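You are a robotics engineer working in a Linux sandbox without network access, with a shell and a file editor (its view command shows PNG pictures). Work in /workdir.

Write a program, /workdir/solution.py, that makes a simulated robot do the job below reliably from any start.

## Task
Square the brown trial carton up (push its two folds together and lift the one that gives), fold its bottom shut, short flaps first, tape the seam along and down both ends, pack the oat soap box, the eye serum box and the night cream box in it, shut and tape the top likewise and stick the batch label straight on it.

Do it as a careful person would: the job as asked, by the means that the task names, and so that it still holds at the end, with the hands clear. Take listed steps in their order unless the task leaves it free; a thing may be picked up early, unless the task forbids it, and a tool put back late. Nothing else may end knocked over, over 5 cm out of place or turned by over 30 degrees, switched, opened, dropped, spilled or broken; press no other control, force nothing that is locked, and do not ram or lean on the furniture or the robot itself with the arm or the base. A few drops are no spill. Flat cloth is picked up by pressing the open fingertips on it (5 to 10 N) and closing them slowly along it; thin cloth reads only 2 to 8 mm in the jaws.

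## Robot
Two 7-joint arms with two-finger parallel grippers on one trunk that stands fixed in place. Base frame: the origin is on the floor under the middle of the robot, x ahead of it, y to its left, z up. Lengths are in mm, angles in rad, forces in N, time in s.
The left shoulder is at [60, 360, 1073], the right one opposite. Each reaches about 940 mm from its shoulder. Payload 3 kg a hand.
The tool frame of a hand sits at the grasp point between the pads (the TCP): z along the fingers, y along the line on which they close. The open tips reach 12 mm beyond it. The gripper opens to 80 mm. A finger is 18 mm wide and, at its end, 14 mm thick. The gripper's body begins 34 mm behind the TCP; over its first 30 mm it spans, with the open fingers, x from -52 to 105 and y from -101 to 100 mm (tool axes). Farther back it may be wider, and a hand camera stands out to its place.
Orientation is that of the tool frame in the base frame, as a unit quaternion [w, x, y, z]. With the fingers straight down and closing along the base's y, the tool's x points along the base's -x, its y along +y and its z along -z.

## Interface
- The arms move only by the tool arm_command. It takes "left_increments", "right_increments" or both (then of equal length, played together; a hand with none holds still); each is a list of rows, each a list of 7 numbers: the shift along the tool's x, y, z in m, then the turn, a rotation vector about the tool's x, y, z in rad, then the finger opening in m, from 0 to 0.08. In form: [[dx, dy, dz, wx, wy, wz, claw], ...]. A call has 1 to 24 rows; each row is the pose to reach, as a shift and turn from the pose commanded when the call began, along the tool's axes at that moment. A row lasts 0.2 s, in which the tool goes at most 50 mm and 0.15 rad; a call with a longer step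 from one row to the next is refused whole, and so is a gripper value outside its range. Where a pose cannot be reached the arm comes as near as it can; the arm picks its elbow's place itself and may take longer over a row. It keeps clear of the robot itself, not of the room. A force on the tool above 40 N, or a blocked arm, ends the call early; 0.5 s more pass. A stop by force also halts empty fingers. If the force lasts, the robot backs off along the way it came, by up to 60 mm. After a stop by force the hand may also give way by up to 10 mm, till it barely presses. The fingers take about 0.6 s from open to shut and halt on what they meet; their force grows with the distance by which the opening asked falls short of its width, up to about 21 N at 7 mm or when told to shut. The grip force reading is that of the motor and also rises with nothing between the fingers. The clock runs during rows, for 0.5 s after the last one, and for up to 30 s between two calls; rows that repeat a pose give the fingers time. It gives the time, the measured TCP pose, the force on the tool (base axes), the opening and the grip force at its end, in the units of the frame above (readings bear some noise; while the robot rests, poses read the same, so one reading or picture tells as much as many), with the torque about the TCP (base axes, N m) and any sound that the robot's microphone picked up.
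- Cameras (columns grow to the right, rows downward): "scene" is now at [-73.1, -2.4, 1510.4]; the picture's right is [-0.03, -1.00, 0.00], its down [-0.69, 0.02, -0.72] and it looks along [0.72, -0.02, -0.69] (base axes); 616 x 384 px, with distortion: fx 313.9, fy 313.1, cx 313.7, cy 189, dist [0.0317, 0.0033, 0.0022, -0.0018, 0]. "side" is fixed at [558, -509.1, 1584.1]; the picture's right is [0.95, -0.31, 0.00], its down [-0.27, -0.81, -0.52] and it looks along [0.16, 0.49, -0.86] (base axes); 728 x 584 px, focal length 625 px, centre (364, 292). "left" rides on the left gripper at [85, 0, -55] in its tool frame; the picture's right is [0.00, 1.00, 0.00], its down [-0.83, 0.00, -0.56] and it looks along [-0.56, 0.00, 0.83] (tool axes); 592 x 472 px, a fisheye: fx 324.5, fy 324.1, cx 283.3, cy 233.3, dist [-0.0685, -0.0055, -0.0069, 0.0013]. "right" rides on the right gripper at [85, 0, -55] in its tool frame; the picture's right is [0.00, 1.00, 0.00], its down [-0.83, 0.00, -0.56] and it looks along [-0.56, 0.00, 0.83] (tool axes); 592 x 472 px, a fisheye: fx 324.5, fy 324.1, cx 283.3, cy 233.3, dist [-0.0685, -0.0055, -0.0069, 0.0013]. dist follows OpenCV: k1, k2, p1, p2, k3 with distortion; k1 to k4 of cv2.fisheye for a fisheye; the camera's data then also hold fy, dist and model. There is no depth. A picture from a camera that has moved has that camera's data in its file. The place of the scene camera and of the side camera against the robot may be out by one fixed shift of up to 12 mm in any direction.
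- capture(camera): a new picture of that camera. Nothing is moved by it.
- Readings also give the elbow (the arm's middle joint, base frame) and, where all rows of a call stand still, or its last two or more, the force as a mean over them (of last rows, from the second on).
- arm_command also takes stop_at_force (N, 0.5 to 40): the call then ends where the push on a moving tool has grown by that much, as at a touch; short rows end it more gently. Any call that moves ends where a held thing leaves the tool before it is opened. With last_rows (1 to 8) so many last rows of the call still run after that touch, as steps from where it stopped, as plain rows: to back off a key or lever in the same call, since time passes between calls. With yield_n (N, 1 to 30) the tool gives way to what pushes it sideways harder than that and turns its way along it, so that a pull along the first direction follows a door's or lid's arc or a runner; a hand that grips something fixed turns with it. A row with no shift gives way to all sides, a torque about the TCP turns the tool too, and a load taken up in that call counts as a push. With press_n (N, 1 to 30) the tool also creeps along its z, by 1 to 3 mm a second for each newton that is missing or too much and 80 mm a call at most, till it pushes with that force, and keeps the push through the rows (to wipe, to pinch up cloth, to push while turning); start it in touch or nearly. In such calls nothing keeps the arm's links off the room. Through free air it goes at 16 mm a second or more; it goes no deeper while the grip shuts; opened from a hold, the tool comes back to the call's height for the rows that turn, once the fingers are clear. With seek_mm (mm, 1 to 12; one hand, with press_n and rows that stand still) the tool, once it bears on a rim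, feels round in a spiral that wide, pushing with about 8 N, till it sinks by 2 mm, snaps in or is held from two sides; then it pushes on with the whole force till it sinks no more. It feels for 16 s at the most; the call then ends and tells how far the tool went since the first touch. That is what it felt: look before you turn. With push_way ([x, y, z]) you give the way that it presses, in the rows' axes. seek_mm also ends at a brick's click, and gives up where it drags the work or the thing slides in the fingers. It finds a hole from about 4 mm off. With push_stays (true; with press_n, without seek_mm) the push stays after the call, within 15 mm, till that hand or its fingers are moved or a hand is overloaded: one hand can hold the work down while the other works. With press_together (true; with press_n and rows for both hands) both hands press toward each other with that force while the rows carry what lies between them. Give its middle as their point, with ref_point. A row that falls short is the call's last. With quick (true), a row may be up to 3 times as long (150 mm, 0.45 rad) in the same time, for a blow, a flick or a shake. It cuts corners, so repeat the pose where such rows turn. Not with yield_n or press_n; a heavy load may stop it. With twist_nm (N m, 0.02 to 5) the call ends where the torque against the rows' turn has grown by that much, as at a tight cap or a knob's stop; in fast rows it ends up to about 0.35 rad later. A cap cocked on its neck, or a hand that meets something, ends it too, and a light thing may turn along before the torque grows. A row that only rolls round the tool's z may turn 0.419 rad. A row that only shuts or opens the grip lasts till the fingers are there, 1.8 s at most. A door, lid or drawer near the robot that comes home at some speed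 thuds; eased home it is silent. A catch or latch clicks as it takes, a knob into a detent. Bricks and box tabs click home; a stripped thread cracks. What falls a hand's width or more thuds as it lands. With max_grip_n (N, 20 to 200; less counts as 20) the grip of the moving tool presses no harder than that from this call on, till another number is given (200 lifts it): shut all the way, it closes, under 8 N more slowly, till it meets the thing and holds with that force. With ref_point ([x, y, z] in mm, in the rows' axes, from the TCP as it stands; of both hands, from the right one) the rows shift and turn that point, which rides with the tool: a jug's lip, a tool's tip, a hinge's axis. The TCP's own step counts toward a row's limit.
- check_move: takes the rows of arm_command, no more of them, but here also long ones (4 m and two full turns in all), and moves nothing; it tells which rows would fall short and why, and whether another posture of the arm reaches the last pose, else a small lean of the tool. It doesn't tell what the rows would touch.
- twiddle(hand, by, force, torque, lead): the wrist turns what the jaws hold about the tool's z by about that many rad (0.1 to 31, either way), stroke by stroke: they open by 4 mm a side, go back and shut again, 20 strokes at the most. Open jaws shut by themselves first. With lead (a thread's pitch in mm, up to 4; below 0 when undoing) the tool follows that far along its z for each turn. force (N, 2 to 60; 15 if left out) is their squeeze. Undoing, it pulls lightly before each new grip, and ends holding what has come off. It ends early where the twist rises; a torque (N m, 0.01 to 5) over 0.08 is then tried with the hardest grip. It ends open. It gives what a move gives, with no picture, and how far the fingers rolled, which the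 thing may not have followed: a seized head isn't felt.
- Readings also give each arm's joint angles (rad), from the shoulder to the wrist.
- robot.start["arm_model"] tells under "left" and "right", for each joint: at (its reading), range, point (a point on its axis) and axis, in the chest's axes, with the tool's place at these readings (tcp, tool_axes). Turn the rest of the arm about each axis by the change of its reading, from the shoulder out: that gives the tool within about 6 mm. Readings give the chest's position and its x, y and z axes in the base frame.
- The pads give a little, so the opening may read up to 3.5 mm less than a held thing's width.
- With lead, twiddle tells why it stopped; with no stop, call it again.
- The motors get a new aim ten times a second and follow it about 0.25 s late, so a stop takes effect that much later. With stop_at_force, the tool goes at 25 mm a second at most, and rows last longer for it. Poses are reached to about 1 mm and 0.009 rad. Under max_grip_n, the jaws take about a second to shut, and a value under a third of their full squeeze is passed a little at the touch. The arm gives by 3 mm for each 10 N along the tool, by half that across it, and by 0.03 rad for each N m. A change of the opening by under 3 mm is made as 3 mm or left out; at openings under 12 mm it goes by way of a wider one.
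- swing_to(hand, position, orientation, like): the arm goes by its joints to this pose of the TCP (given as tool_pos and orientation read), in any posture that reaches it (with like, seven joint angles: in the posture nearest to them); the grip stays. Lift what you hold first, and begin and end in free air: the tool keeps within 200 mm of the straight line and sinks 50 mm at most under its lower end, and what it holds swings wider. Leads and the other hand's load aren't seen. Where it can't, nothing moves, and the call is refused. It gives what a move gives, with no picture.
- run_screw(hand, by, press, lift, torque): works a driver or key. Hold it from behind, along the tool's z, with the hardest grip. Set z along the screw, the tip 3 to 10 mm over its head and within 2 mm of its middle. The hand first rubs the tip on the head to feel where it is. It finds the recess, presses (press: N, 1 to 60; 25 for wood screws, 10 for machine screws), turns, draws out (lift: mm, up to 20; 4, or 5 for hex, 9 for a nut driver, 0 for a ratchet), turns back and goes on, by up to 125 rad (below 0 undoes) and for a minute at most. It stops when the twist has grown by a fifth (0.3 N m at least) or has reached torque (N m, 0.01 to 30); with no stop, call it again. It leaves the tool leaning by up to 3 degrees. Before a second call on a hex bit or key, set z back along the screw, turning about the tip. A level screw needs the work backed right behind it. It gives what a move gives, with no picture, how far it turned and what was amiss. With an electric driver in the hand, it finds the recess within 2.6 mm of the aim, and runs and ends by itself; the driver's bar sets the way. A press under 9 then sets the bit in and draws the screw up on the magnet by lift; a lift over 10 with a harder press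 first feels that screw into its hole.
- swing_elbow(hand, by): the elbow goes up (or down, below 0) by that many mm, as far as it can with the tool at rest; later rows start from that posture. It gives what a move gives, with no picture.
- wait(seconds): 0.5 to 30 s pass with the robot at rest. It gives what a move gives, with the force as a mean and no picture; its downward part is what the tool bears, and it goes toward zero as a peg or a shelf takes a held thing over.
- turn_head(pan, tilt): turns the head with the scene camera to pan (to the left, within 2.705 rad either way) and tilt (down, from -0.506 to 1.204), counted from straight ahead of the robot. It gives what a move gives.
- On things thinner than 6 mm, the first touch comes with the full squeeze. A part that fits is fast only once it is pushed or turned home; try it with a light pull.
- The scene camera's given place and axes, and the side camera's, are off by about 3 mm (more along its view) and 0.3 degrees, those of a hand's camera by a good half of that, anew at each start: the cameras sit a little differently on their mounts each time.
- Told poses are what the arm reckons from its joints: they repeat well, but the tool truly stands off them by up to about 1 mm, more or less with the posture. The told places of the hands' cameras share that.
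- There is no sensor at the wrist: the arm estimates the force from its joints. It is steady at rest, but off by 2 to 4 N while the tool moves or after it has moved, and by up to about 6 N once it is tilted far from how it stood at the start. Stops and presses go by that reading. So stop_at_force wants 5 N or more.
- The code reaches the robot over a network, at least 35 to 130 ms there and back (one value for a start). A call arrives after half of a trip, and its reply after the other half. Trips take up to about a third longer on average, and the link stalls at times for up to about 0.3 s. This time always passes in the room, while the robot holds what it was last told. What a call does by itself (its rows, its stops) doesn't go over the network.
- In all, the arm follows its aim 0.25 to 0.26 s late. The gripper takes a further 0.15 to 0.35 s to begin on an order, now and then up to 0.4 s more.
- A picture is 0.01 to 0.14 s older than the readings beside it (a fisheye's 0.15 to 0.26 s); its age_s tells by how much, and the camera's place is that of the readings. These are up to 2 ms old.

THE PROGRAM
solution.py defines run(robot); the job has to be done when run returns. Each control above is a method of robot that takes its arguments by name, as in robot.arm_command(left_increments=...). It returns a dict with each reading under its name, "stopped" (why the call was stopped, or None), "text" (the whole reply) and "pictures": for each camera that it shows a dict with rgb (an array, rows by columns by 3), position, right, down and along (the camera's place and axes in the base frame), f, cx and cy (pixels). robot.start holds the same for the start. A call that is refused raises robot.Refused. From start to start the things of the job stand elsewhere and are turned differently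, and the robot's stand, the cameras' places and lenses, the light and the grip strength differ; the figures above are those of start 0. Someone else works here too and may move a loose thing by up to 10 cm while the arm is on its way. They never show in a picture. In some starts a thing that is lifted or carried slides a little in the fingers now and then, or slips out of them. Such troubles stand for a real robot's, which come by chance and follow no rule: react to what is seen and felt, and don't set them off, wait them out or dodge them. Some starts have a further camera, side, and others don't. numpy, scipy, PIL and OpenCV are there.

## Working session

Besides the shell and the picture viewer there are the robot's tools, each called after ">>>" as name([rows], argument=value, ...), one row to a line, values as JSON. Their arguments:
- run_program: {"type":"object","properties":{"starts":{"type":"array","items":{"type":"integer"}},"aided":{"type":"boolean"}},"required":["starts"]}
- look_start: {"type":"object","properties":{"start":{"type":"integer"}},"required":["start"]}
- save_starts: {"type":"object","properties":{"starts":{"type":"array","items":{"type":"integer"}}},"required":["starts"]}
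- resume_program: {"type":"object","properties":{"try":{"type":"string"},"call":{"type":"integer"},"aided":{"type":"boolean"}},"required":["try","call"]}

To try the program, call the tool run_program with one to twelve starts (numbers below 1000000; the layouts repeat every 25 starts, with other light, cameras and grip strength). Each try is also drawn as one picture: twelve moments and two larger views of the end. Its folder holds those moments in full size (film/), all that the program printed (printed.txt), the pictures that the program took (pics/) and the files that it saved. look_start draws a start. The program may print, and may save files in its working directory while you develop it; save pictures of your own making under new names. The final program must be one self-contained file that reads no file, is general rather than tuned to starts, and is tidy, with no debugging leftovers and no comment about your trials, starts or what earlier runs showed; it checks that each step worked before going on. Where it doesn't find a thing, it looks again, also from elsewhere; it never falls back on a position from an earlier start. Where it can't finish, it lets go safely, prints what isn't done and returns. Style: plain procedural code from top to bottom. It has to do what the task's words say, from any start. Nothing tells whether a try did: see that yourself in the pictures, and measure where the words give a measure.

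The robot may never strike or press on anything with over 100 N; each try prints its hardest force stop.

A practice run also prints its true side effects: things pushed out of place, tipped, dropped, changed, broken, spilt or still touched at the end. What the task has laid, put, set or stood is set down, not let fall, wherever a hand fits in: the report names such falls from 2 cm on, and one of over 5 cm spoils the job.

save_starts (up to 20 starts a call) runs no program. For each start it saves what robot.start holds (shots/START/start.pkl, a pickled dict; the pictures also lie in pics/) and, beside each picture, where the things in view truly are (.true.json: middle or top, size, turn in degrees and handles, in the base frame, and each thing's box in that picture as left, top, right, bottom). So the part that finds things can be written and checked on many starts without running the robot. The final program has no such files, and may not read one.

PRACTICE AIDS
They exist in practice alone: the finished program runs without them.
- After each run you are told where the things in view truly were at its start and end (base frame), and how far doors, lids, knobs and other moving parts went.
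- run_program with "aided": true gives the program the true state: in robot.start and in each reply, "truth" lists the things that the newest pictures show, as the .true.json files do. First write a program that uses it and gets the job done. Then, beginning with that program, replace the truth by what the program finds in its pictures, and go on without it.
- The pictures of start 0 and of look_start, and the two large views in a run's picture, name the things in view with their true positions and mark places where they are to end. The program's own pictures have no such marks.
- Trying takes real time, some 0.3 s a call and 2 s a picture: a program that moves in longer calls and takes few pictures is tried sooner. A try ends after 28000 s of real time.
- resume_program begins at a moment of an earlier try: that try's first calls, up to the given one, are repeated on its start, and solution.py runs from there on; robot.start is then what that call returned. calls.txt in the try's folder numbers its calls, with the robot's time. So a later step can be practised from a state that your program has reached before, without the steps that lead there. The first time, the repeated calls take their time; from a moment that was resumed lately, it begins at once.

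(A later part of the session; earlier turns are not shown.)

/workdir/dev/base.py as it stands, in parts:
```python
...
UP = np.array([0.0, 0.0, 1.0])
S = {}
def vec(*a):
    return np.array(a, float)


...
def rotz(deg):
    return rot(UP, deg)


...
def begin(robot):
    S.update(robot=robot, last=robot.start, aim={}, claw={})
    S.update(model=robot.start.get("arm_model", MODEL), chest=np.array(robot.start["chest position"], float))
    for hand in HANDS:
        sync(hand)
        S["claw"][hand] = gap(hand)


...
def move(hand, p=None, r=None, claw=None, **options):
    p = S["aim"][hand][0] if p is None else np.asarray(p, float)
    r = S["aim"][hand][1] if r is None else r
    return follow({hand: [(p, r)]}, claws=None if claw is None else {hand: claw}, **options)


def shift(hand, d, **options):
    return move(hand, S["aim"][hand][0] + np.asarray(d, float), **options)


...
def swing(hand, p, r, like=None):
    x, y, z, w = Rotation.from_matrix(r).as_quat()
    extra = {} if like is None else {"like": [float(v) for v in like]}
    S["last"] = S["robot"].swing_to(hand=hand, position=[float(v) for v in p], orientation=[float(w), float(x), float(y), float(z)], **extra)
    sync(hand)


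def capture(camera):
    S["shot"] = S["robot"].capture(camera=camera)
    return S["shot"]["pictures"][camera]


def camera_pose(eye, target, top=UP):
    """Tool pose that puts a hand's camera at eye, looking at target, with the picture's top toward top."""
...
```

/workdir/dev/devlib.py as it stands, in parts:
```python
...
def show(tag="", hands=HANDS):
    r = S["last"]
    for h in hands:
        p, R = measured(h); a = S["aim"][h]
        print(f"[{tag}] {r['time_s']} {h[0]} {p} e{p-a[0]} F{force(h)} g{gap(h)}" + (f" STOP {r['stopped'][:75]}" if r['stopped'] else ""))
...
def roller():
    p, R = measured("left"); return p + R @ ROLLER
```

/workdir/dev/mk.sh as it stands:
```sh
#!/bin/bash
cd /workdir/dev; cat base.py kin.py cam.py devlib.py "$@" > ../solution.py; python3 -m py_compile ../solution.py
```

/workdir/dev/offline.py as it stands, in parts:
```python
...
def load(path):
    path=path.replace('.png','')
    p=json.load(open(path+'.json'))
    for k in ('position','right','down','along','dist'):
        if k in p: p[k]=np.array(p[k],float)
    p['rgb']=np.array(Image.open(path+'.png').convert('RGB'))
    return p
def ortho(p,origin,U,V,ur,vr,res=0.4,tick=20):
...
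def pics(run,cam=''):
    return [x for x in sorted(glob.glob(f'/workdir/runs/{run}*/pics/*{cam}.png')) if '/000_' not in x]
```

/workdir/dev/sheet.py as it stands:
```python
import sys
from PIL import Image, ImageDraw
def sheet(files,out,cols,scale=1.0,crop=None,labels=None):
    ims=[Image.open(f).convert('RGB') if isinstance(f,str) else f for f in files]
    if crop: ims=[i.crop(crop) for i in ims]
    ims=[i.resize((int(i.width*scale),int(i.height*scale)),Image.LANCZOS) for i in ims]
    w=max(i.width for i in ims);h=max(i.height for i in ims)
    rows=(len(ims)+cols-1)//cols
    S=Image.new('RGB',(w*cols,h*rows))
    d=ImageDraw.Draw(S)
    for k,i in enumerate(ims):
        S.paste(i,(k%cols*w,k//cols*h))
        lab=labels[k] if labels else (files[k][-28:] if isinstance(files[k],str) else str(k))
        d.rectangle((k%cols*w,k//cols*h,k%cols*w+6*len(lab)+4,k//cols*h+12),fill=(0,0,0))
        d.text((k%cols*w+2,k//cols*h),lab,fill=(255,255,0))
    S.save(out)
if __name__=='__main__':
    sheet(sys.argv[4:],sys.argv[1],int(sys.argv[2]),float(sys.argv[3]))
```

>>> resume_program(try="016_start0", call=17, aided=true)

```text
start 0: the program ran to its end; ended at 60 s after 28 calls; force stops 1, the hardest at 48 N; side effects: tc carton back bottom is still touched; tc gun is still touched; picture: runs/017_start0/film.png
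truly, at the start (base frame, mm): brown trial carton middle [735.0, 105.0, 732.0], turned -90.0 degrees; oat soap box middle [609.0, -346.0, 745.0], turned 164.0 degrees; brown trial carton inside top [690.0, 105.0, 808.0], turned -90.0 degrees; eye serum box middle [826.0, -206.0, 747.0], turned -142.0 degrees; night cream box middle [751.0, -374.0, 750.0], turned -60.0 degrees; batch label middle [675.0, 315.0, 805.0], turned -90.0 degrees; label feeder middle [701.0, 315.0, 767.0], turned -90.0 degrees; brown trial carton left bottom flap middle [650.0, 140.0, 738.0], turned to 0.0 degrees (shut 90.0, open 0.0); brown trial carton left wall middle [735.0, 140.0, 738.0], turned to 2.0 degrees (shut 90.0, open 0.0); brown trial carton front bottom flap middle [646.0, 105.0, 732.0], turned to 0.0 degrees (shut 90.0, open 0.0); blue tape gun middle [764.0, 469.0, 759.0], turned 10.0 degrees; brown trial carton left top flap middle [820.0, 140.0, 738.0], turned to 0.0 degrees (shut 90.0, open 0.0); brown trial carton right bottom flap middle [650.0, -80.0, 734.0], turned to -0.0 degrees (shut 90.0, open 0.0); brown trial carton back bottom flap middle [646.0, -45.0, 741.0], turned to 0.0 degrees (shut 90.0, open 0.0); brown trial carton front top flap middle [824.0, 105.0, 732.0], turned to 0.0 degrees (shut 90.0, open 0.0); brown trial carton right wall middle [735.0, -80.0, 734.0], turned to 2.0 degrees (shut 90.0, open 0.0)
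truly, at the end (base frame, mm): oat soap box middle [609.0, -346.0, 745.0], turned 164.0 degrees; brown trial carton inside top [691.0, 104.0, 811.0], turned -90.0 degrees; eye serum box middle [826.0, -206.0, 747.0], turned -142.0 degrees; night cream box middle [751.0, -374.0, 750.0], turned -60.0 degrees; batch label middle [675.0, 315.0, 805.0], turned -90.0 degrees; blue tape gun middle [727.0, 58.0, 897.0], turned -31.0 degrees; brown trial carton back bottom flap middle [647.0, -44.0, 740.0], turned to 0.4 degrees (shut 90.0, open 0.0); brown trial carton right wall middle [736.0, -79.0, 733.0], turned to 2.0 degrees (shut 90.0, open 0.0); brown trial carton back wall middle [736.0, -44.0, 740.0], turned to 178.0 degrees (shut 90.0, open 0.0); brown trial carton right top flap middle [821.0, -79.0, 733.0], turned to 0.0 degrees (shut 90.0, open 0.0); brown trial carton back top flap middle [825.0, -44.0, 740.0], turned to 0.0 degrees (shut 90.0, open 0.0); brown trial carton left wall middle [735.0, 141.0, 742.0], turned to 2.0 degrees (shut 90.0, open 0.0); brown trial carton front top flap middle [824.0, 106.0, 734.0], turned to -0.0 degrees (shut 90.0, open 0.0); brown trial carton left top flap middle [820.0, 141.0, 742.0], turned to 0.0 degrees (shut 90.0, open 0.0); brown trial carton front bottom flap middle [646.0, 106.0, 734.0], turned to -0.0 degrees (shut 90.0, open 0.0); brown trial carton left bottom flap middle [650.0, 141.0, 742.0], turned to 0.0 degrees (shut 90.0, open 0.0)
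truly, parts that move: brown trial carton left bottom flap turns from 90 (shut) to 0 (open) degrees: 0 at the start, 0 to 0 on the way, 0 at the end; brown trial carton left wall turns from 90 (shut) to 0 (open) degrees: 2 at the start, 2 to 2 on the way, 2 at the end; brown trial carton front bottom flap turns from 90 (shut) to 0 (open) degrees: 0 at the start, 0 to 0 on the way, -0 at the end; brown trial carton left top flap turns from 90 (shut) to 0 (open) degrees: 0 at the start, 0 to 0 on the way, 0 at the end; brown trial carton right bottom flap turns from 90 (shut) to 0 (open) degrees: -0 at the start, -0 to -0 on the way, -0 at the end; brown trial carton back bottom flap turns from 90 (shut) to 0 (open) degrees: 0 at the start, 0 to 0.4 on the way, 0.4 at the end; brown trial carton front top flap turns from 90 (shut) to 0 (open) degrees: 0 at the start, 0 to 0 on the way, -0 at the end; brown trial carton right wall turns from 90 (shut) to 0 (open) degrees: 2 at the start, 2 to 2 on the way, 2 at the end
[upright] 35.8 l [ 632.4   67.6 1053.4] e[-0.4 -0.3  0.9] F[ 0.7  3.9 -2. ] g22.0
[0.1 0.2 0.3 2.3 2.4 1.  0.4]
[0.2 0.5 0.3 2.1 2.6 1.  0.2]
[hold] 48.4 l [645.8 -15.5 960.9] e[13.  16.6 -6.6] F[ 1.   2.1 -2.7] g22.0
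[hold] 48.4 r [ 648.3 -137.1  751.9] e[0.4 0.9 3.9] F[-2.7 -0.9 10.5] g0.0
    {'name': 'blue tape gun', 'centre': [624.0, -15.0, 911.0], 'size': [307.0, 125.0, 58.0], 'yaw': -36.0, 'tilt': 93, 'foot_top_z': [755.0, 1066.0], 'handles': [[634.0, -1.0, 1004.0]]}
[touch] 50.2 l [645.4 -15.4 946.8] e[0. 0. 0.] F[-0.1  1.8 -4.3] g22.0 STOP stopped in row 1 (left hand): the force on the tool changed by as much as w
[661.3  22.4 759.2]
[lay] 51.0 l [645.3 -16.  946.7] e[0. 0. 0.] F[-0.8  1.3  1.4] g22.0
[lay] 51.0 r [ 648.2 -137.1  752.5] e[0.3 0.9 4.5] F[-1.1  0.7  3.8] g0.0
[661.5  22.2 759.3] [-0.23, -0.29, -0.17]
    {'name': 'blue tape gun', 'centre': [624.0, -15.0, 896.0], 'size': [307.0, 125.0, 58.0], 'yaw': -30.0, 'tilt': 93, 'foot_top_z': [741.0, 1052.0], 'handles': [[634.0, -2.0, 990.0]]}
[lay] 52.8 l [666.   -1.7 947.1] e[0. 0. 0.] F[-1.6  1.   4.2] g22.0
[lay] 52.8 r [ 648.2 -137.1  752.8] e[0.3 0.9 4.8] F[-1.2  0.9  4.8] g0.0
[682.1  36.  759.5] [-0.13, -0.07, -0.08]
[lay] 54.4 l [686.8  13.7 947.7] e[0. 0. 0.] F[-0.2  1.3  3.1] g22.0
[lay] 54.4 r [ 648.3 -137.1  752.9] e[0.4 0.9 4.9] F[-1.2  0.8  5.5] g0.0
[702.8  51.7 760.2] [-0.11, -0.14, -0.13]
    {'name': 'blue tape gun', 'centre': [666.0, 15.0, 897.0], 'size': [307.0, 125.0, 58.0], 'yaw': -32.0, 'tilt': 93, 'foot_top_z': [742.0, 1053.0], 'handles': [[675.0, 28.0, 991.0]]}
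[lay] 56.2 l [707.3  28.5 947.7] e[0. 0. 0.] F[-0.6  1.3  1.5] g22.0
[lay] 56.2 r [ 648.3 -137.1  752.9] e[0.4 0.9 4.9] F[-1.3  0.5  5.1] g0.0
[723.2  66.9 760.3] [-0.08, -0.09, -0.02]
[lay] 57.8 l [728.   42.5 947.6] e[0. 0. 0.] F[-1.5  0.6  0.8] g22.0
[lay] 57.8 r [ 648.3 -137.1  753. ] e[0.4 0.9 5. ] F[-1.1  0.7  5.3] g0.0
[743.8  80.6 760.1] [-0.11, -0.11, 0.02]
[lay] 59.4 l [748.1  56.7 947.7] e[0. 0. 0.] F[-0.3  3.6  2.1] g22.0
[lay] 59.4 r [ 648.2 -137.3  753.1] e[0.3 0.7 5.1] F[-1.3  0.9  5.8] g0.0
[763.7  94.6 760.1] [0.0, -0.01, -0.24]
    {'name': 'blue tape gun', 'centre': [727.0, 58.0, 897.0], 'size': [307.0, 125.0, 58.0], 'yaw': -31.0, 'tilt': 93, 'foot_top_z': [741.0, 1053.0], 'handles': [[736.0, 70.0, 991.0]]}
```

```bash
cd /workdir; cat dev/offline.py; ls runs/017_start0/pics; python -c "
exec(open('dev/offline.py').read())
import glob
f=sorted(glob.glob('runs/017_start0/pics/*.png'))
print(f)
"
```

```text
import pickle
exec(open('/workdir/dev/base.py').read()); exec(open('/workdir/dev/kin.py').read())
np.set_printoptions(precision=2, suppress=True, linewidth=200)
d=pickle.load(open('/workdir/shots/0/start.pkl','rb'))
S['model']=d['arm_model']; S['chest']=np.array(d['chest position']); S['last']=d
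exec(open('/workdir/dev/cam.py').read())
import json,glob
from PIL import Image, ImageDraw
from sheet import sheet
def load(path):
    path=path.replace('.png','')
    p=json.load(open(path+'.json'))
    for k in ('position','right','down','along','dist'):
        if k in p: p[k]=np.array(p[k],float)
    p['rgb']=np.array(Image.open(path+'.png').convert('RGB'))
    return p
def ortho(p,origin,U,V,ur,vr,res=0.4,tick=20):
    us=np.arange(ur[0],ur[1],res*np.sign(ur[1]-ur[0]));vs=np.arange(vr[0],vr[1],res*np.sign(vr[1]-vr[0]))
    im=Image.fromarray(sample(p,grid(origin,np.array(U,float),np.array(V,float),us,vs)))
    d=ImageDraw.Draw(im,'RGBA')
    for u in range(int(np.ceil(min(ur)/tick))*tick,int(max(ur)),tick):
        x=abs(u-ur[0])/res; d.line((x,0,x,im.height),fill=(0,255,0,60)); d.text((x+2,im.height-12),str(u),fill=(255,255,0))
    for v in range(int(np.ceil(min(vr)/tick))*tick,int(max(vr)),tick):
        y=abs(v-vr[0])/res; d.line((0,y,im.width,y),fill=(0,255,0,60)); d.text((0,y),str(v),fill=(255,255,0))
    return im
def pics(run,cam=''):
    return [x for x in sorted(glob.glob(f'/workdir/runs/{run}*/pics/*{cam}.png')) if '/000_' not in x]
022_side.json
022_side.png
036_right.json
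036_right.png
037_side.json
037_side.png
038_left.json
038_left.png
042_right.json
042_right.png
043_side.json
043_side.png
044_left.json
044_left.png
047_right.json
047_right.png
048_side.json
048_side.png
049_left.json
049_left.png
054_right.json
054_right.png
055_side.json
055_side.png
056_left.json
056_left.pngTraceback (most recent call last):
  File "<string>", line 2, in <module>
    exec(open('dev/offline.py').read())
    ~~~~^^^^^^^^^^^^^^^^^^^^^^^^^^^^^^^
  File "<string>", line 9, in <module>
ModuleNotFoundError: No module named 'sheet'
```

```bash
cd /workdir/dev; cat sheet.py; python -c "
exec(open('offline.py').read())
f=pics('017')
f=[x for x in f if '022' not in x]
sheet([f[0],f[1],f[3],f[4],f[9],f[10]],'/workdir/pics/a.png',2,1.0)
"
```

```text
import sys
from PIL import Image, ImageDraw
def sheet(files,out,cols,scale=1.0,crop=None,labels=None):
    ims=[Image.open(f).convert('RGB') if isinstance(f,str) else f for f in files]
    if crop: ims=[i.crop(crop) for i in ims]
    ims=[i.resize((int(i.width*scale),int(i.height*scale)),Image.LANCZOS) for i in ims]
    w=max(i.width for i in ims);h=max(i.height for i in ims)
    rows=(len(ims)+cols-1)//cols
    S=Image.new('RGB',(w*cols,h*rows))
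    d=ImageDraw.Draw(S)
    for k,i in enumerate(ims):
        S.paste(i,(k%cols*w,k//cols*h))
        lab=labels[k] if labels else (files[k][-28:] if isinstance(files[k],str) else str(k))
        d.rectangle((k%cols*w,k//cols*h,k%cols*w+6*len(lab)+4,k//cols*h+12),fill=(0,0,0))
        d.text((k%cols*w+2,k//cols*h),lab,fill=(255,255,0))
    S.save(out)
if __name__=='__main__':
    sheet(sys.argv[4:],sys.argv[1],int(sys.argv[2]),float(sys.argv[3]))
```

View /workdir/pics/a.png

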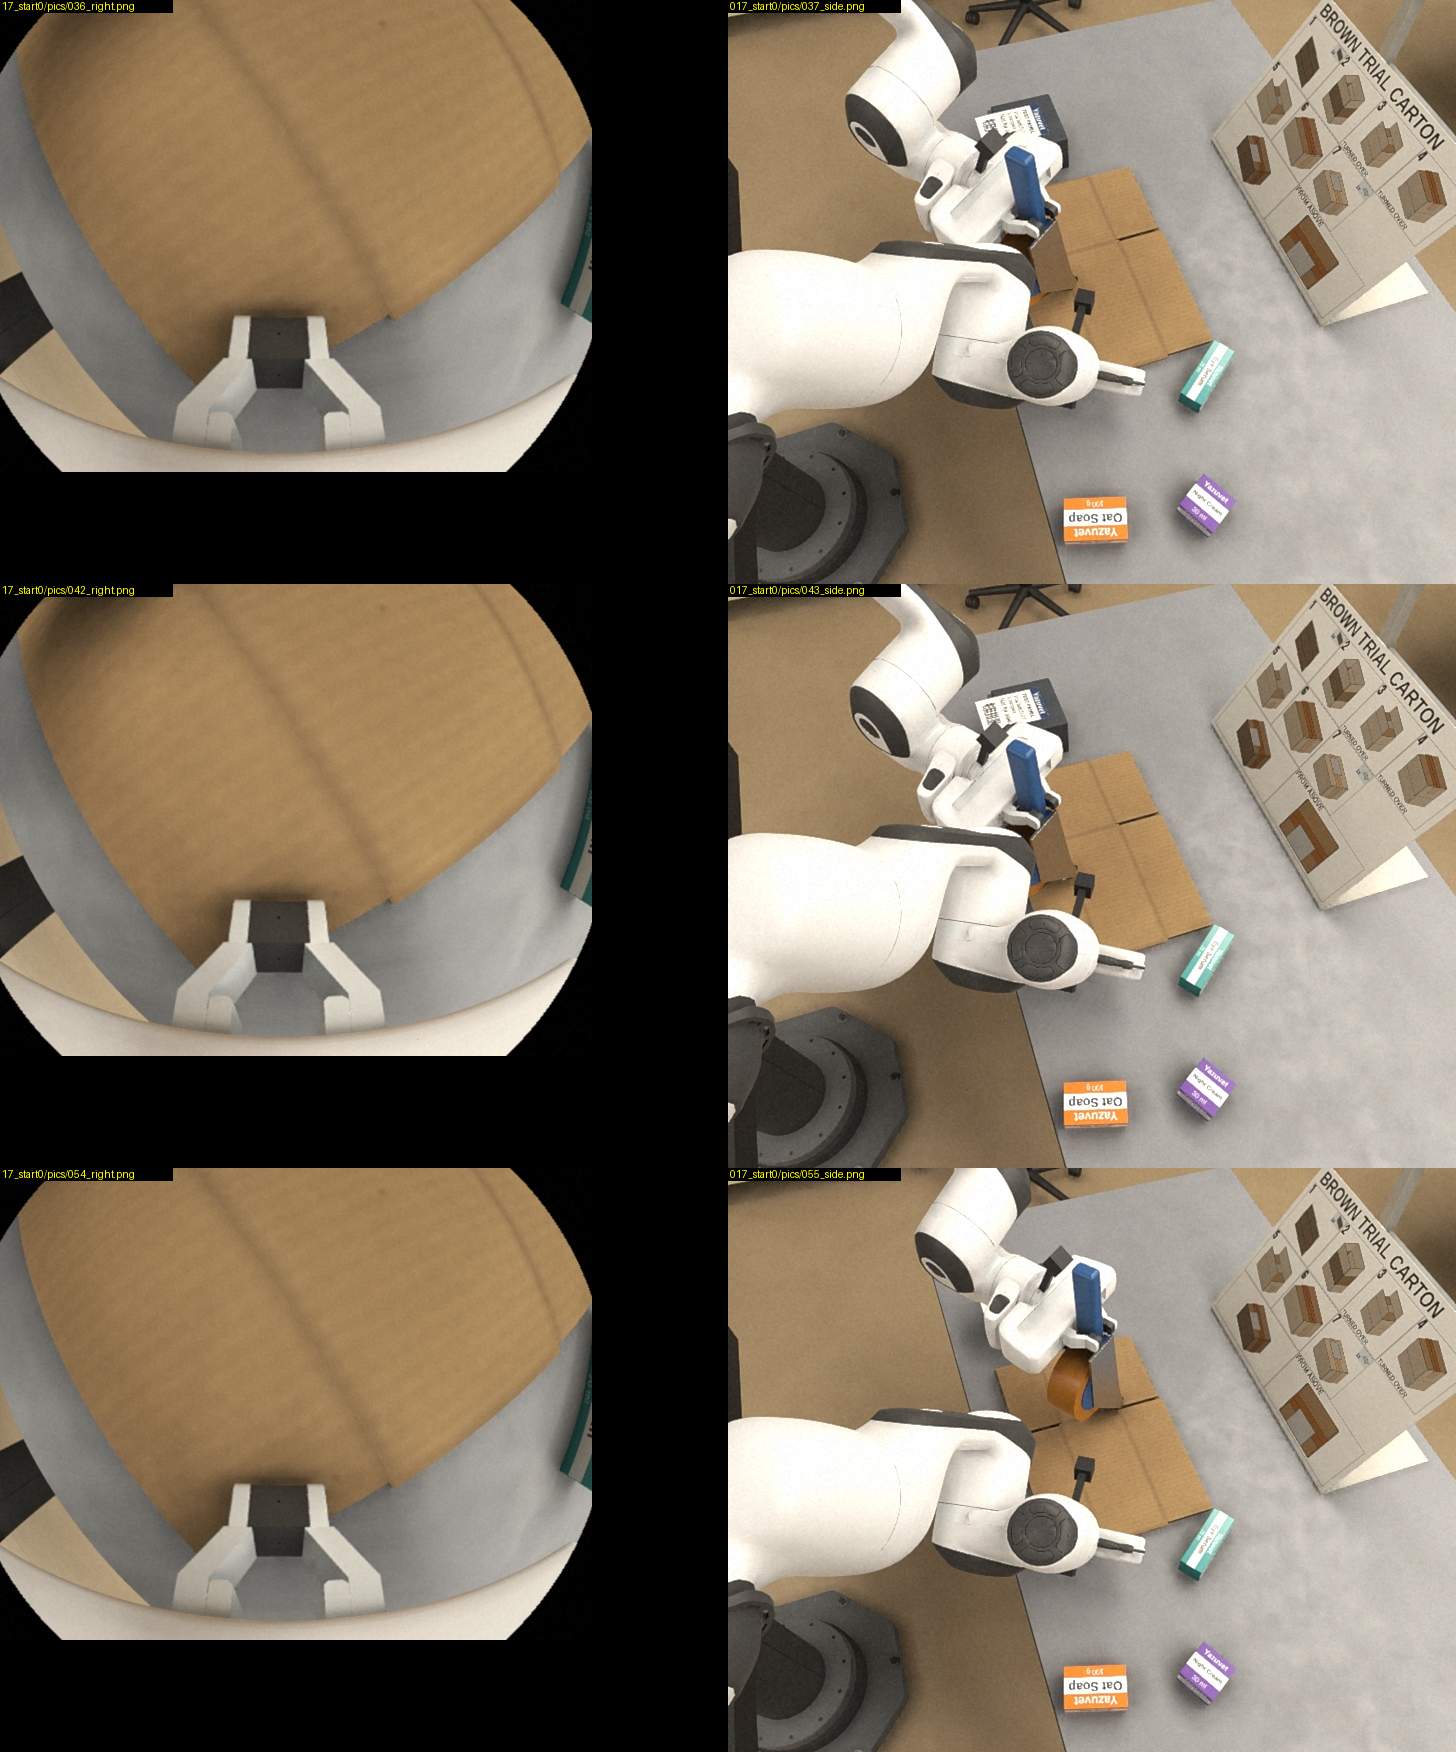

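View /workdir/runs/017_start0/film.png

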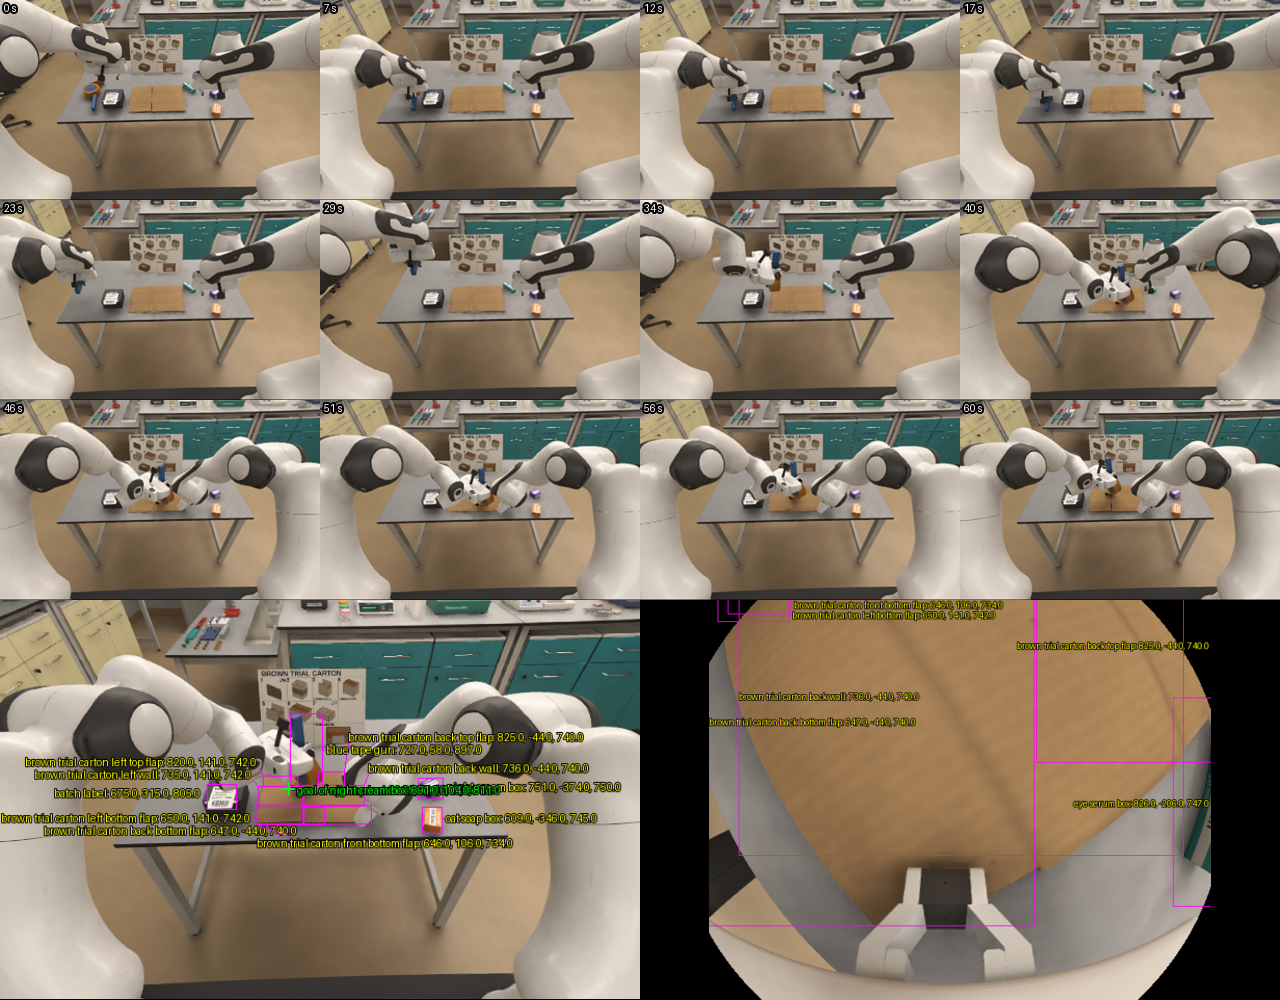

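```bash
cd /workdir; cat runs/017_start0/calls.txt | cut -c1-200 | tail -42; ls runs/017_start0/film
```

```text
4 7.3 s arm_command
5 8.7 s arm_command
6 9.9 s arm_command
7 11.8 s arm_command
8 14.1 s arm_command
9 16.1 s arm_command
10 16.9 s arm_command
11 18.6 s arm_command
12 19.4 s arm_command
13 20.5 s arm_command
14 20.6 s capture
15 23.4 s arm_command
16 26.0 s wait
17 26.0 s capture
18 28.6 s arm_command
19 34.0 s arm_command
20 35.8 s arm_command
21 37.6 s arm_command
22 39.5 s arm_command
23 43.5 s arm_command
24 45.6 s arm_command
25 47.6 s arm_command
26 48.4 s arm_command
27 48.4 s capture
28 48.5 s capture
29 48.6 s capture
30 50.2 s arm_command
31 51.0 s arm_command
32 51.0 s capture
33 51.1 s capture
34 51.2 s capture
35 52.8 s arm_command
36 54.4 s arm_command
37 54.4 s capture
38 54.5 s capture
39 54.6 s capture
40 56.2 s arm_command
41 57.8 s arm_command
42 59.4 s arm_command
43 59.4 s capture
44 59.5 s capture
45 59.6 s capture
00_0s.png
01_7s.png
02_12s.png
03_17s.png
04_23s.png
05_29s.png
06_34s.png
07_40s.png
08_46s.png
09_51s.png
10_56s.png
11_60s.png
```

```bash
cd /workdir/dev; cat > e3.py <<'EOF'
def run(robot):
    begin(robot)
    S["claw"].update(left=0, right=0)
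    s = rotz(35) @ vec(1, 0, 0); n = np.cross(s, UP)
    c = roller(); print(c)
    shift("right", [0, 0, 80])
    for eye, tgt in ((c + n * 130 - s * 90 + [0, 0, 110], c - s * 40), (c + n * 140 + [0, 0, 60], c + [0, 0, 20])):
        p, R = camera_pose(eye, tgt); print(p, R[:, 2])
        move("right", p, R, step=20); show("look"); capture("right")
    capture("side")
EOF
./mk.sh e3.py
```

```text
(no output)
```

```bash
cd /workdir/dev; cat > e3.py <<'EOF'
def run(robot):
    begin(robot)
    S["claw"].update(left=0, right=0)
    s = rotz(35) @ vec(1, 0, 0); n = np.cross(s, UP)
    c = roller(); print(c)
    shift("right", [0, -40, 120])
    eye, tgt = c + n * 170 - s * 130 + [0, 0, 170], c - s * 40
    p, R = camera_pose(eye, tgt); print(p, R[:, 2])
    move("right", p, R, step=20, claw=80); show("look"); capture("right")
    eye, tgt = c + n * 190 - s * 20 + [0, 0, 50], c + [0, 0, 30]
    p, R = camera_pose(eye, tgt, -UP); print(p, R[:, 2])
    shift("right", [0, -120, 60])
    swing("right", p + n * 60 + [0, 0, 40], R)
    move("right", p, R, step=20); show("look"); capture("right")
    capture("side")
EOF
./mk.sh e3.py
```

```text
(no output)
```

>>> resume_program(try="017_start0", call=45, aided=true)

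```text
start 0: the program crashed; ended at 66 s after 5 calls; force stops 1, the hardest at 48 N; side effects: tc gun is still touched; picture: runs/018_start0/film.png
truly, at the start (base frame, mm): brown trial carton middle [735.0, 105.0, 732.0], turned -90.0 degrees; oat soap box middle [609.0, -346.0, 745.0], turned 164.0 degrees; brown trial carton inside top [690.0, 105.0, 808.0], turned -90.0 degrees; eye serum box middle [826.0, -206.0, 747.0], turned -142.0 degrees; night cream box middle [751.0, -374.0, 750.0], turned -60.0 degrees; batch label middle [675.0, 315.0, 805.0], turned -90.0 degrees; label feeder middle [701.0, 315.0, 767.0], turned -90.0 degrees; brown trial carton left bottom flap middle [650.0, 140.0, 738.0], turned to 0.0 degrees (shut 90.0, open 0.0); brown trial carton left wall middle [735.0, 140.0, 738.0], turned to 2.0 degrees (shut 90.0, open 0.0); brown trial carton front bottom flap middle [646.0, 105.0, 732.0], turned to 0.0 degrees (shut 90.0, open 0.0); blue tape gun middle [764.0, 469.0, 759.0], turned 10.0 degrees; brown trial carton left top flap middle [820.0, 140.0, 738.0], turned to 0.0 degrees (shut 90.0, open 0.0); brown trial carton right bottom flap middle [650.0, -80.0, 734.0], turned to -0.0 degrees (shut 90.0, open 0.0); brown trial carton back bottom flap middle [646.0, -45.0, 741.0], turned to 0.0 degrees (shut 90.0, open 0.0); brown trial carton front top flap middle [824.0, 105.0, 732.0], turned to 0.0 degrees (shut 90.0, open 0.0); brown trial carton right wall middle [735.0, -80.0, 734.0], turned to 2.0 degrees (shut 90.0, open 0.0)
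truly, at the end (base frame, mm): oat soap box middle [609.0, -346.0, 745.0], turned 164.0 degrees; brown trial carton inside top [691.0, 106.0, 808.0], turned -90.0 degrees; eye serum box middle [826.0, -206.0, 747.0], turned -142.0 degrees; night cream box middle [751.0, -374.0, 750.0], turned -60.0 degrees; batch label middle [675.0, 315.0, 805.0], turned -90.0 degrees; blue tape gun middle [727.0, 58.0, 896.0], turned -33.0 degrees; brown trial carton right wall middle [736.0, -80.0, 734.0], turned to 2.0 degrees (shut 90.0, open 0.0); brown trial carton right top flap middle [821.0, -79.0, 734.0], turned to 0.0 degrees (shut 90.0, open 0.0); brown trial carton back wall middle [736.0, -44.0, 741.0], turned to 178.0 degrees (shut 90.0, open 0.0); brown trial carton right bottom flap middle [651.0, -80.0, 734.0], turned to -0.1 degrees (shut 90.0, open 0.0); brown trial carton left wall middle [735.0, 141.0, 738.0], turned to 2.0 degrees (shut 90.0, open 0.0); brown trial carton back top flap middle [824.0, -44.0, 741.0], turned to 0.0 degrees (shut 90.0, open 0.0); brown trial carton front top flap middle [824.0, 106.0, 732.0], turned to 0.0 degrees (shut 90.0, open 0.0); brown trial carton left top flap middle [820.0, 141.0, 738.0], turned to 0.0 degrees (shut 90.0, open 0.0); brown trial carton back bottom flap middle [647.0, -45.0, 741.0], turned to 0.5 degrees (shut 90.0, open 0.0); brown trial carton front bottom flap middle [646.0, 105.0, 732.0], turned to 0.0 degrees (shut 90.0, open 0.0)
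truly, parts that move: brown trial carton left bottom flap turns from 90 (shut) to 0 (open) degrees: 0 at the start, 0 to 0 on the way, 0 at the end; brown trial carton left wall turns from 90 (shut) to 0 (open) degrees: 2 at the start, 2 to 2 on the way, 2 at the end; brown trial carton front bottom flap turns from 90 (shut) to 0 (open) degrees: 0 at the start, 0 to 0 on the way, 0 at the end; brown trial carton left top flap turns from 90 (shut) to 0 (open) degrees: 0 at the start, 0 to 0 on the way, 0 at the end; brown trial carton right bottom flap turns from 90 (shut) to 0 (open) degrees: -0 at the start, -0.1 to -0 on the way, -0.1 at the end; brown trial carton back bottom flap turns from 90 (shut) to 0 (open) degrees: 0 at the start, 0 to 0.5 on the way, 0.5 at the end; brown trial carton front top flap turns from 90 (shut) to 0 (open) degrees: 0 at the start, 0 to 0 on the way, 0 at the end; brown trial carton right wall turns from 90 (shut) to 0 (open) degrees: 2 at the start, 2 to 2 on the way, 2 at the end
[764.1  94.5 759.8]
[749.7 -75.9 838.5] [-0.1  1.  -0.1]
[look] 63.8 l [748.2  56.7 946. ] e[ 0.1  0.2 -1.3] F[ 1.9  3.3 -3.4] g22.0
[look] 63.8 r [749.7 -75.6 836.6] e[-0.   0.3 -1.9] F[ 0.8 -0.9  1.6] g79.6
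[809.8  12.1 839.3] [-0.4  0.7 -0.6]
Traceback (most recent call last):
  File "solution.py", line 316, in run
    swing("right", p + n * 60 + [0, 0, 40], R)
    ~~~~~^^^^^^^^^^^^^^^^^^^^^^^^^^^^^^^^^^^^^
  File "solution.py", line 125, in swing
    S["last"] = S["robot"].swing_to(hand=hand, position=[float(v) for v in p], orientation=[float(w), float(x), float(y), float(z)], **extra)
                ~~~~~~~~~~~~~~~~~~~^^^^^^^^^^^^^^^^^^^^^^^^^^^^^^^^^^^^^^^^^^^^^^^^^^^^^^^^^^^^^^^^^^^^^^^^^^^^^^^^^^^^^^^^^^^^^^^^^^^^^^^^^^
Refused: it found no way there; nothing moved
```

```bash
cd /workdir; ls runs/018_start0/pics; python -c "
from PIL import Image
import glob
f=sorted(glob.glob('runs/018_start0/pics/*right.png'))[-1]
Image.open(f).resize((1184,944),Image.LANCZOS).save('pics/a.png')"
```

```text
057_left.json
057_left.png
061_right.json
061_right.png
```

View /workdir/pics/a.png

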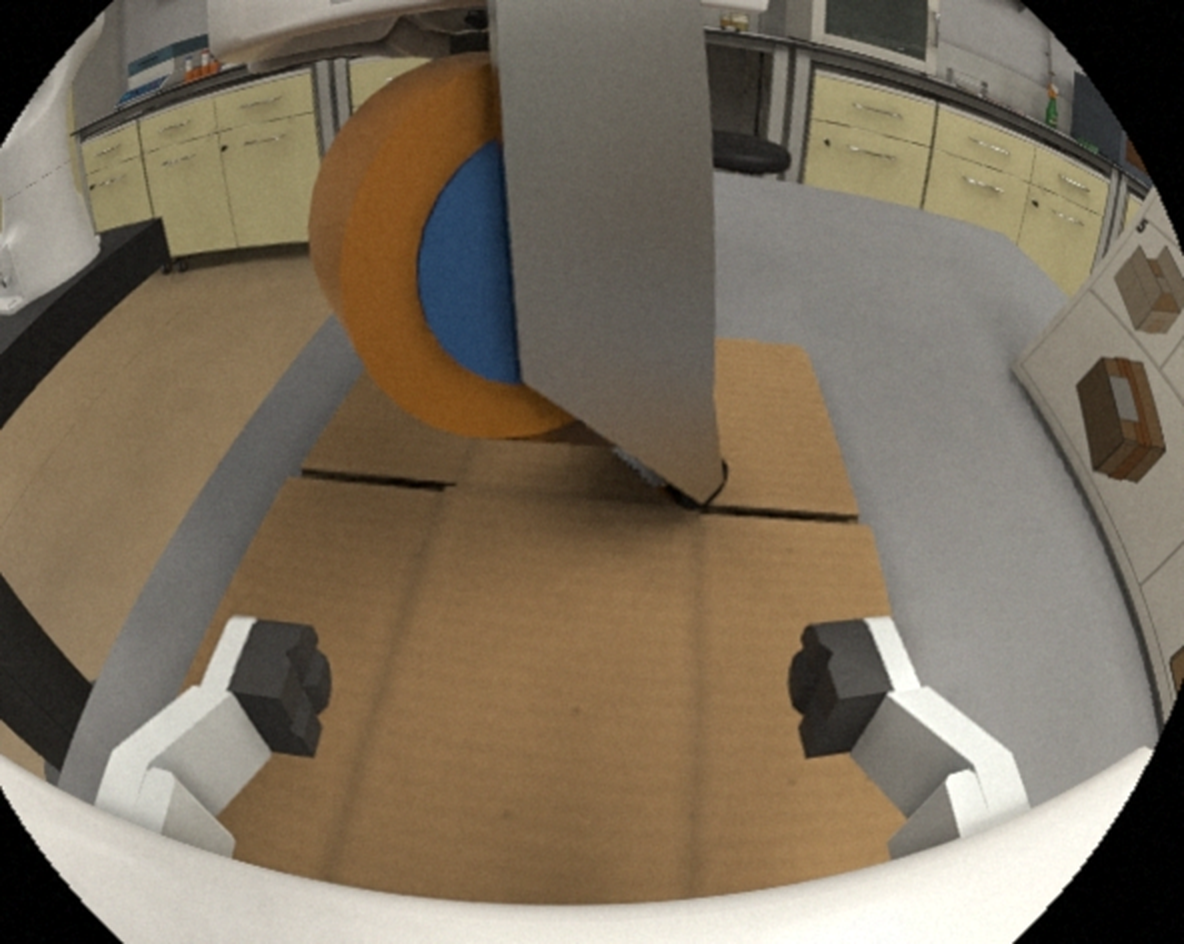

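```bash
cd /workdir; ls pics | head -80; ls runs; for r in 002 003 004 005; do ls runs/${r}*/pics | grep png | tr '\n' ' '; echo; done
```

```text
a.png
003_start0
004_start0
005_start0
006_start2
007_start2
008_start2
009_start2
010_start0
011_start0
012_start2
013_start2
014_start2
015_start2
016_start0
017_start0
018_start0

000_left.png 000_right.png 000_scene.png 000_side.png 004_right.png 010_left.png 015_left.png 021_left.png 027_left.png 032_left.png 035_left.png 
000_left.png 000_right.png 000_scene.png 000_side.png 002_left.png 005_left.png 007_left.png 014_left.png 016_left.png 017_side.png 020_scene.png 022_scene.png 024_right.png 025_side.png 
000_left.png 000_right.png 000_scene.png 000_side.png 027_side.png 029_side.png 032_side.png 034_side.png 036_side.png 039_side.png ls: cannot access 'runs/002*/pics': No such file or directory
```

```bash
cd /workdir/dev; python -c "
exec(open('offline.py').read())
f=pics('003')+pics('004','left')
sheet(f,'/workdir/pics/a.png',4,0.6)
"
```

```text
(no output)
```

View /workdir/pics/a.png

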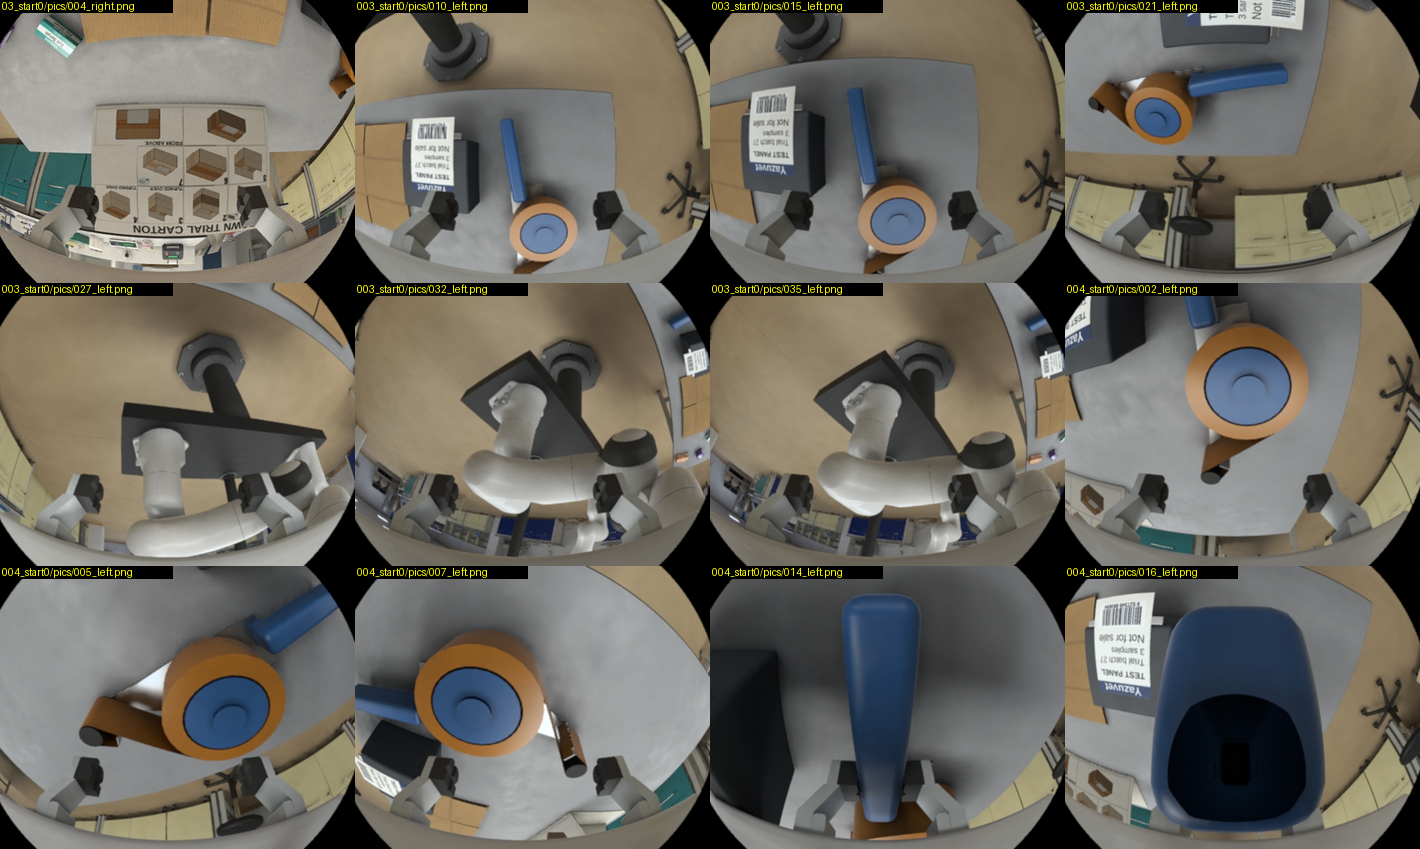

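```bash
cd /workdir/dev; python -c "
exec(open('offline.py').read())
R='/workdir/runs/004_start0/pics/'
ims=[Image.open(R+'002_left.png').crop((180,200,380,380)),Image.open(R+'005_left.png').crop((110,160,310,340)),Image.open(R+'007_left.png').crop((250,200,450,380)),Image.open('/workdir/runs/018_start0/pics/061_right.png').crop((240,150,400,294)).resize((200,180),Image.LANCZOS)]
sheet(ims,'/workdir/pics/a.png',2,3.5)
"
```

```text
(no output)
```

View /workdir/pics/a.png

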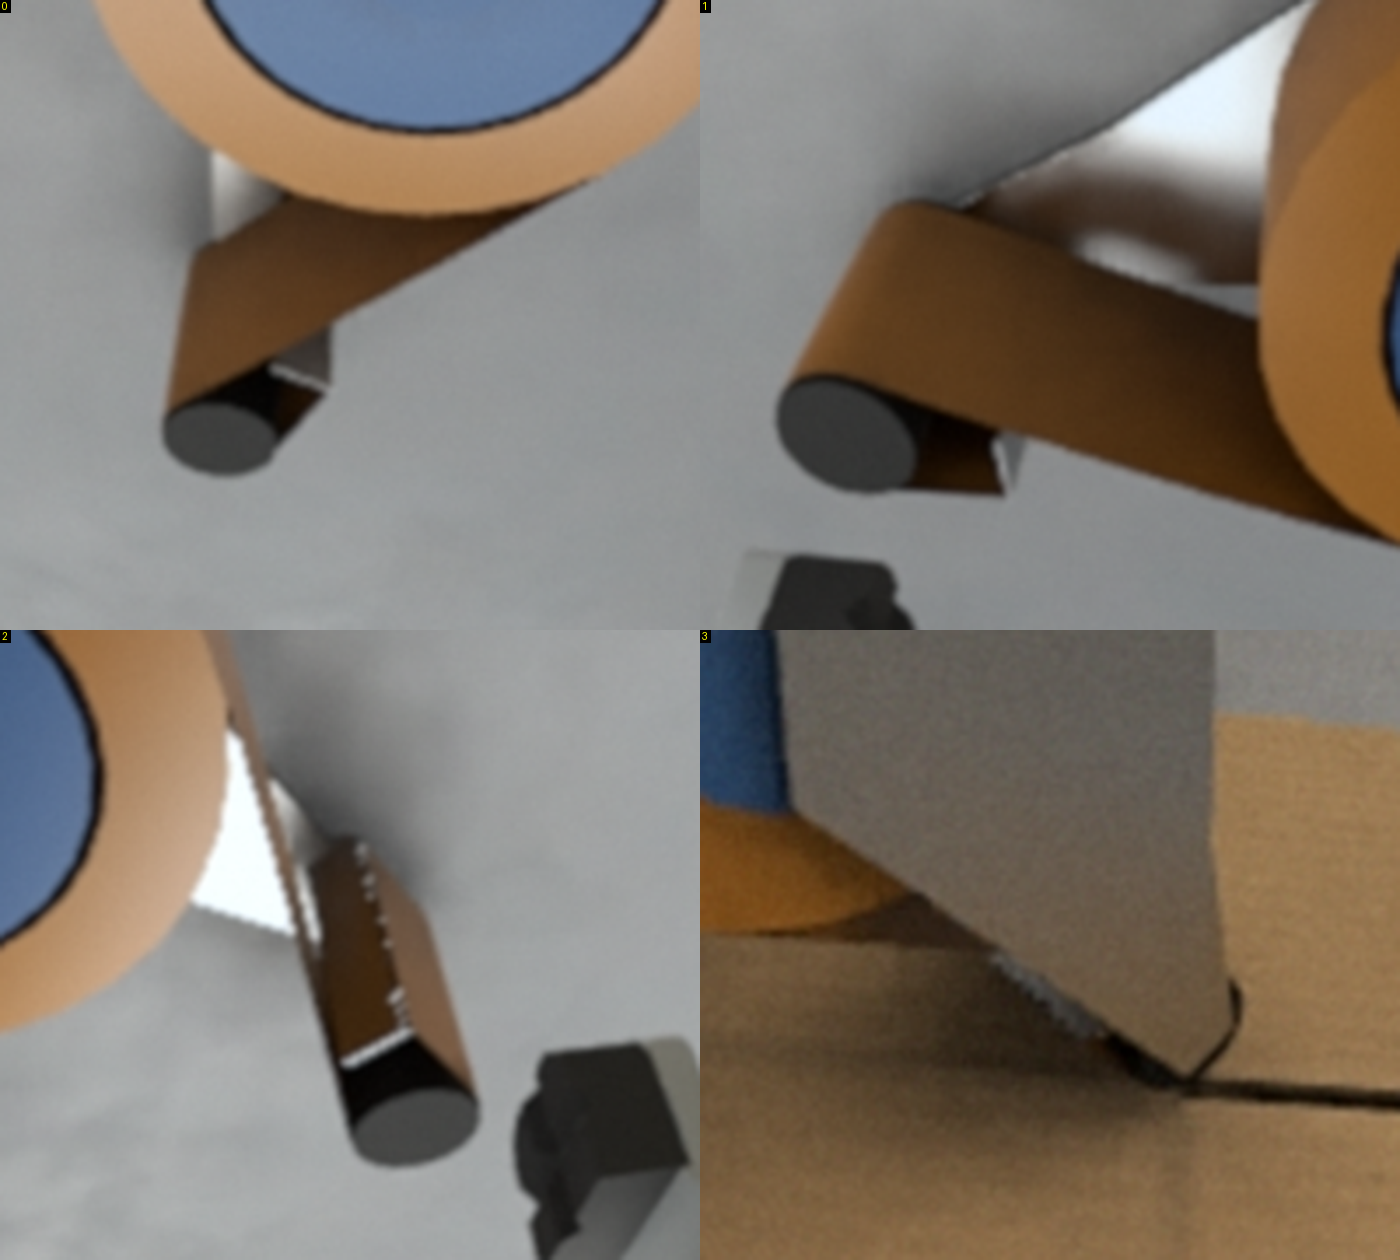

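```bash
cd /workdir/dev; python -c "
exec(open('offline.py').read())
p=load('/workdir/runs/018_start0/pics/061_right.png')
s=rotz(35)@vec(1,0,0); n=np.cross(s,UP)
c=vec(727,58,896)+n*29+n*0
# plate plane, tilt 3 deg
im=ortho(p,c,s,UP,(-80,100),(-60,-170),res=0.2,tick=10)
im.save('/workdir/pics/a.png')
"
```

```text
(no output)
```

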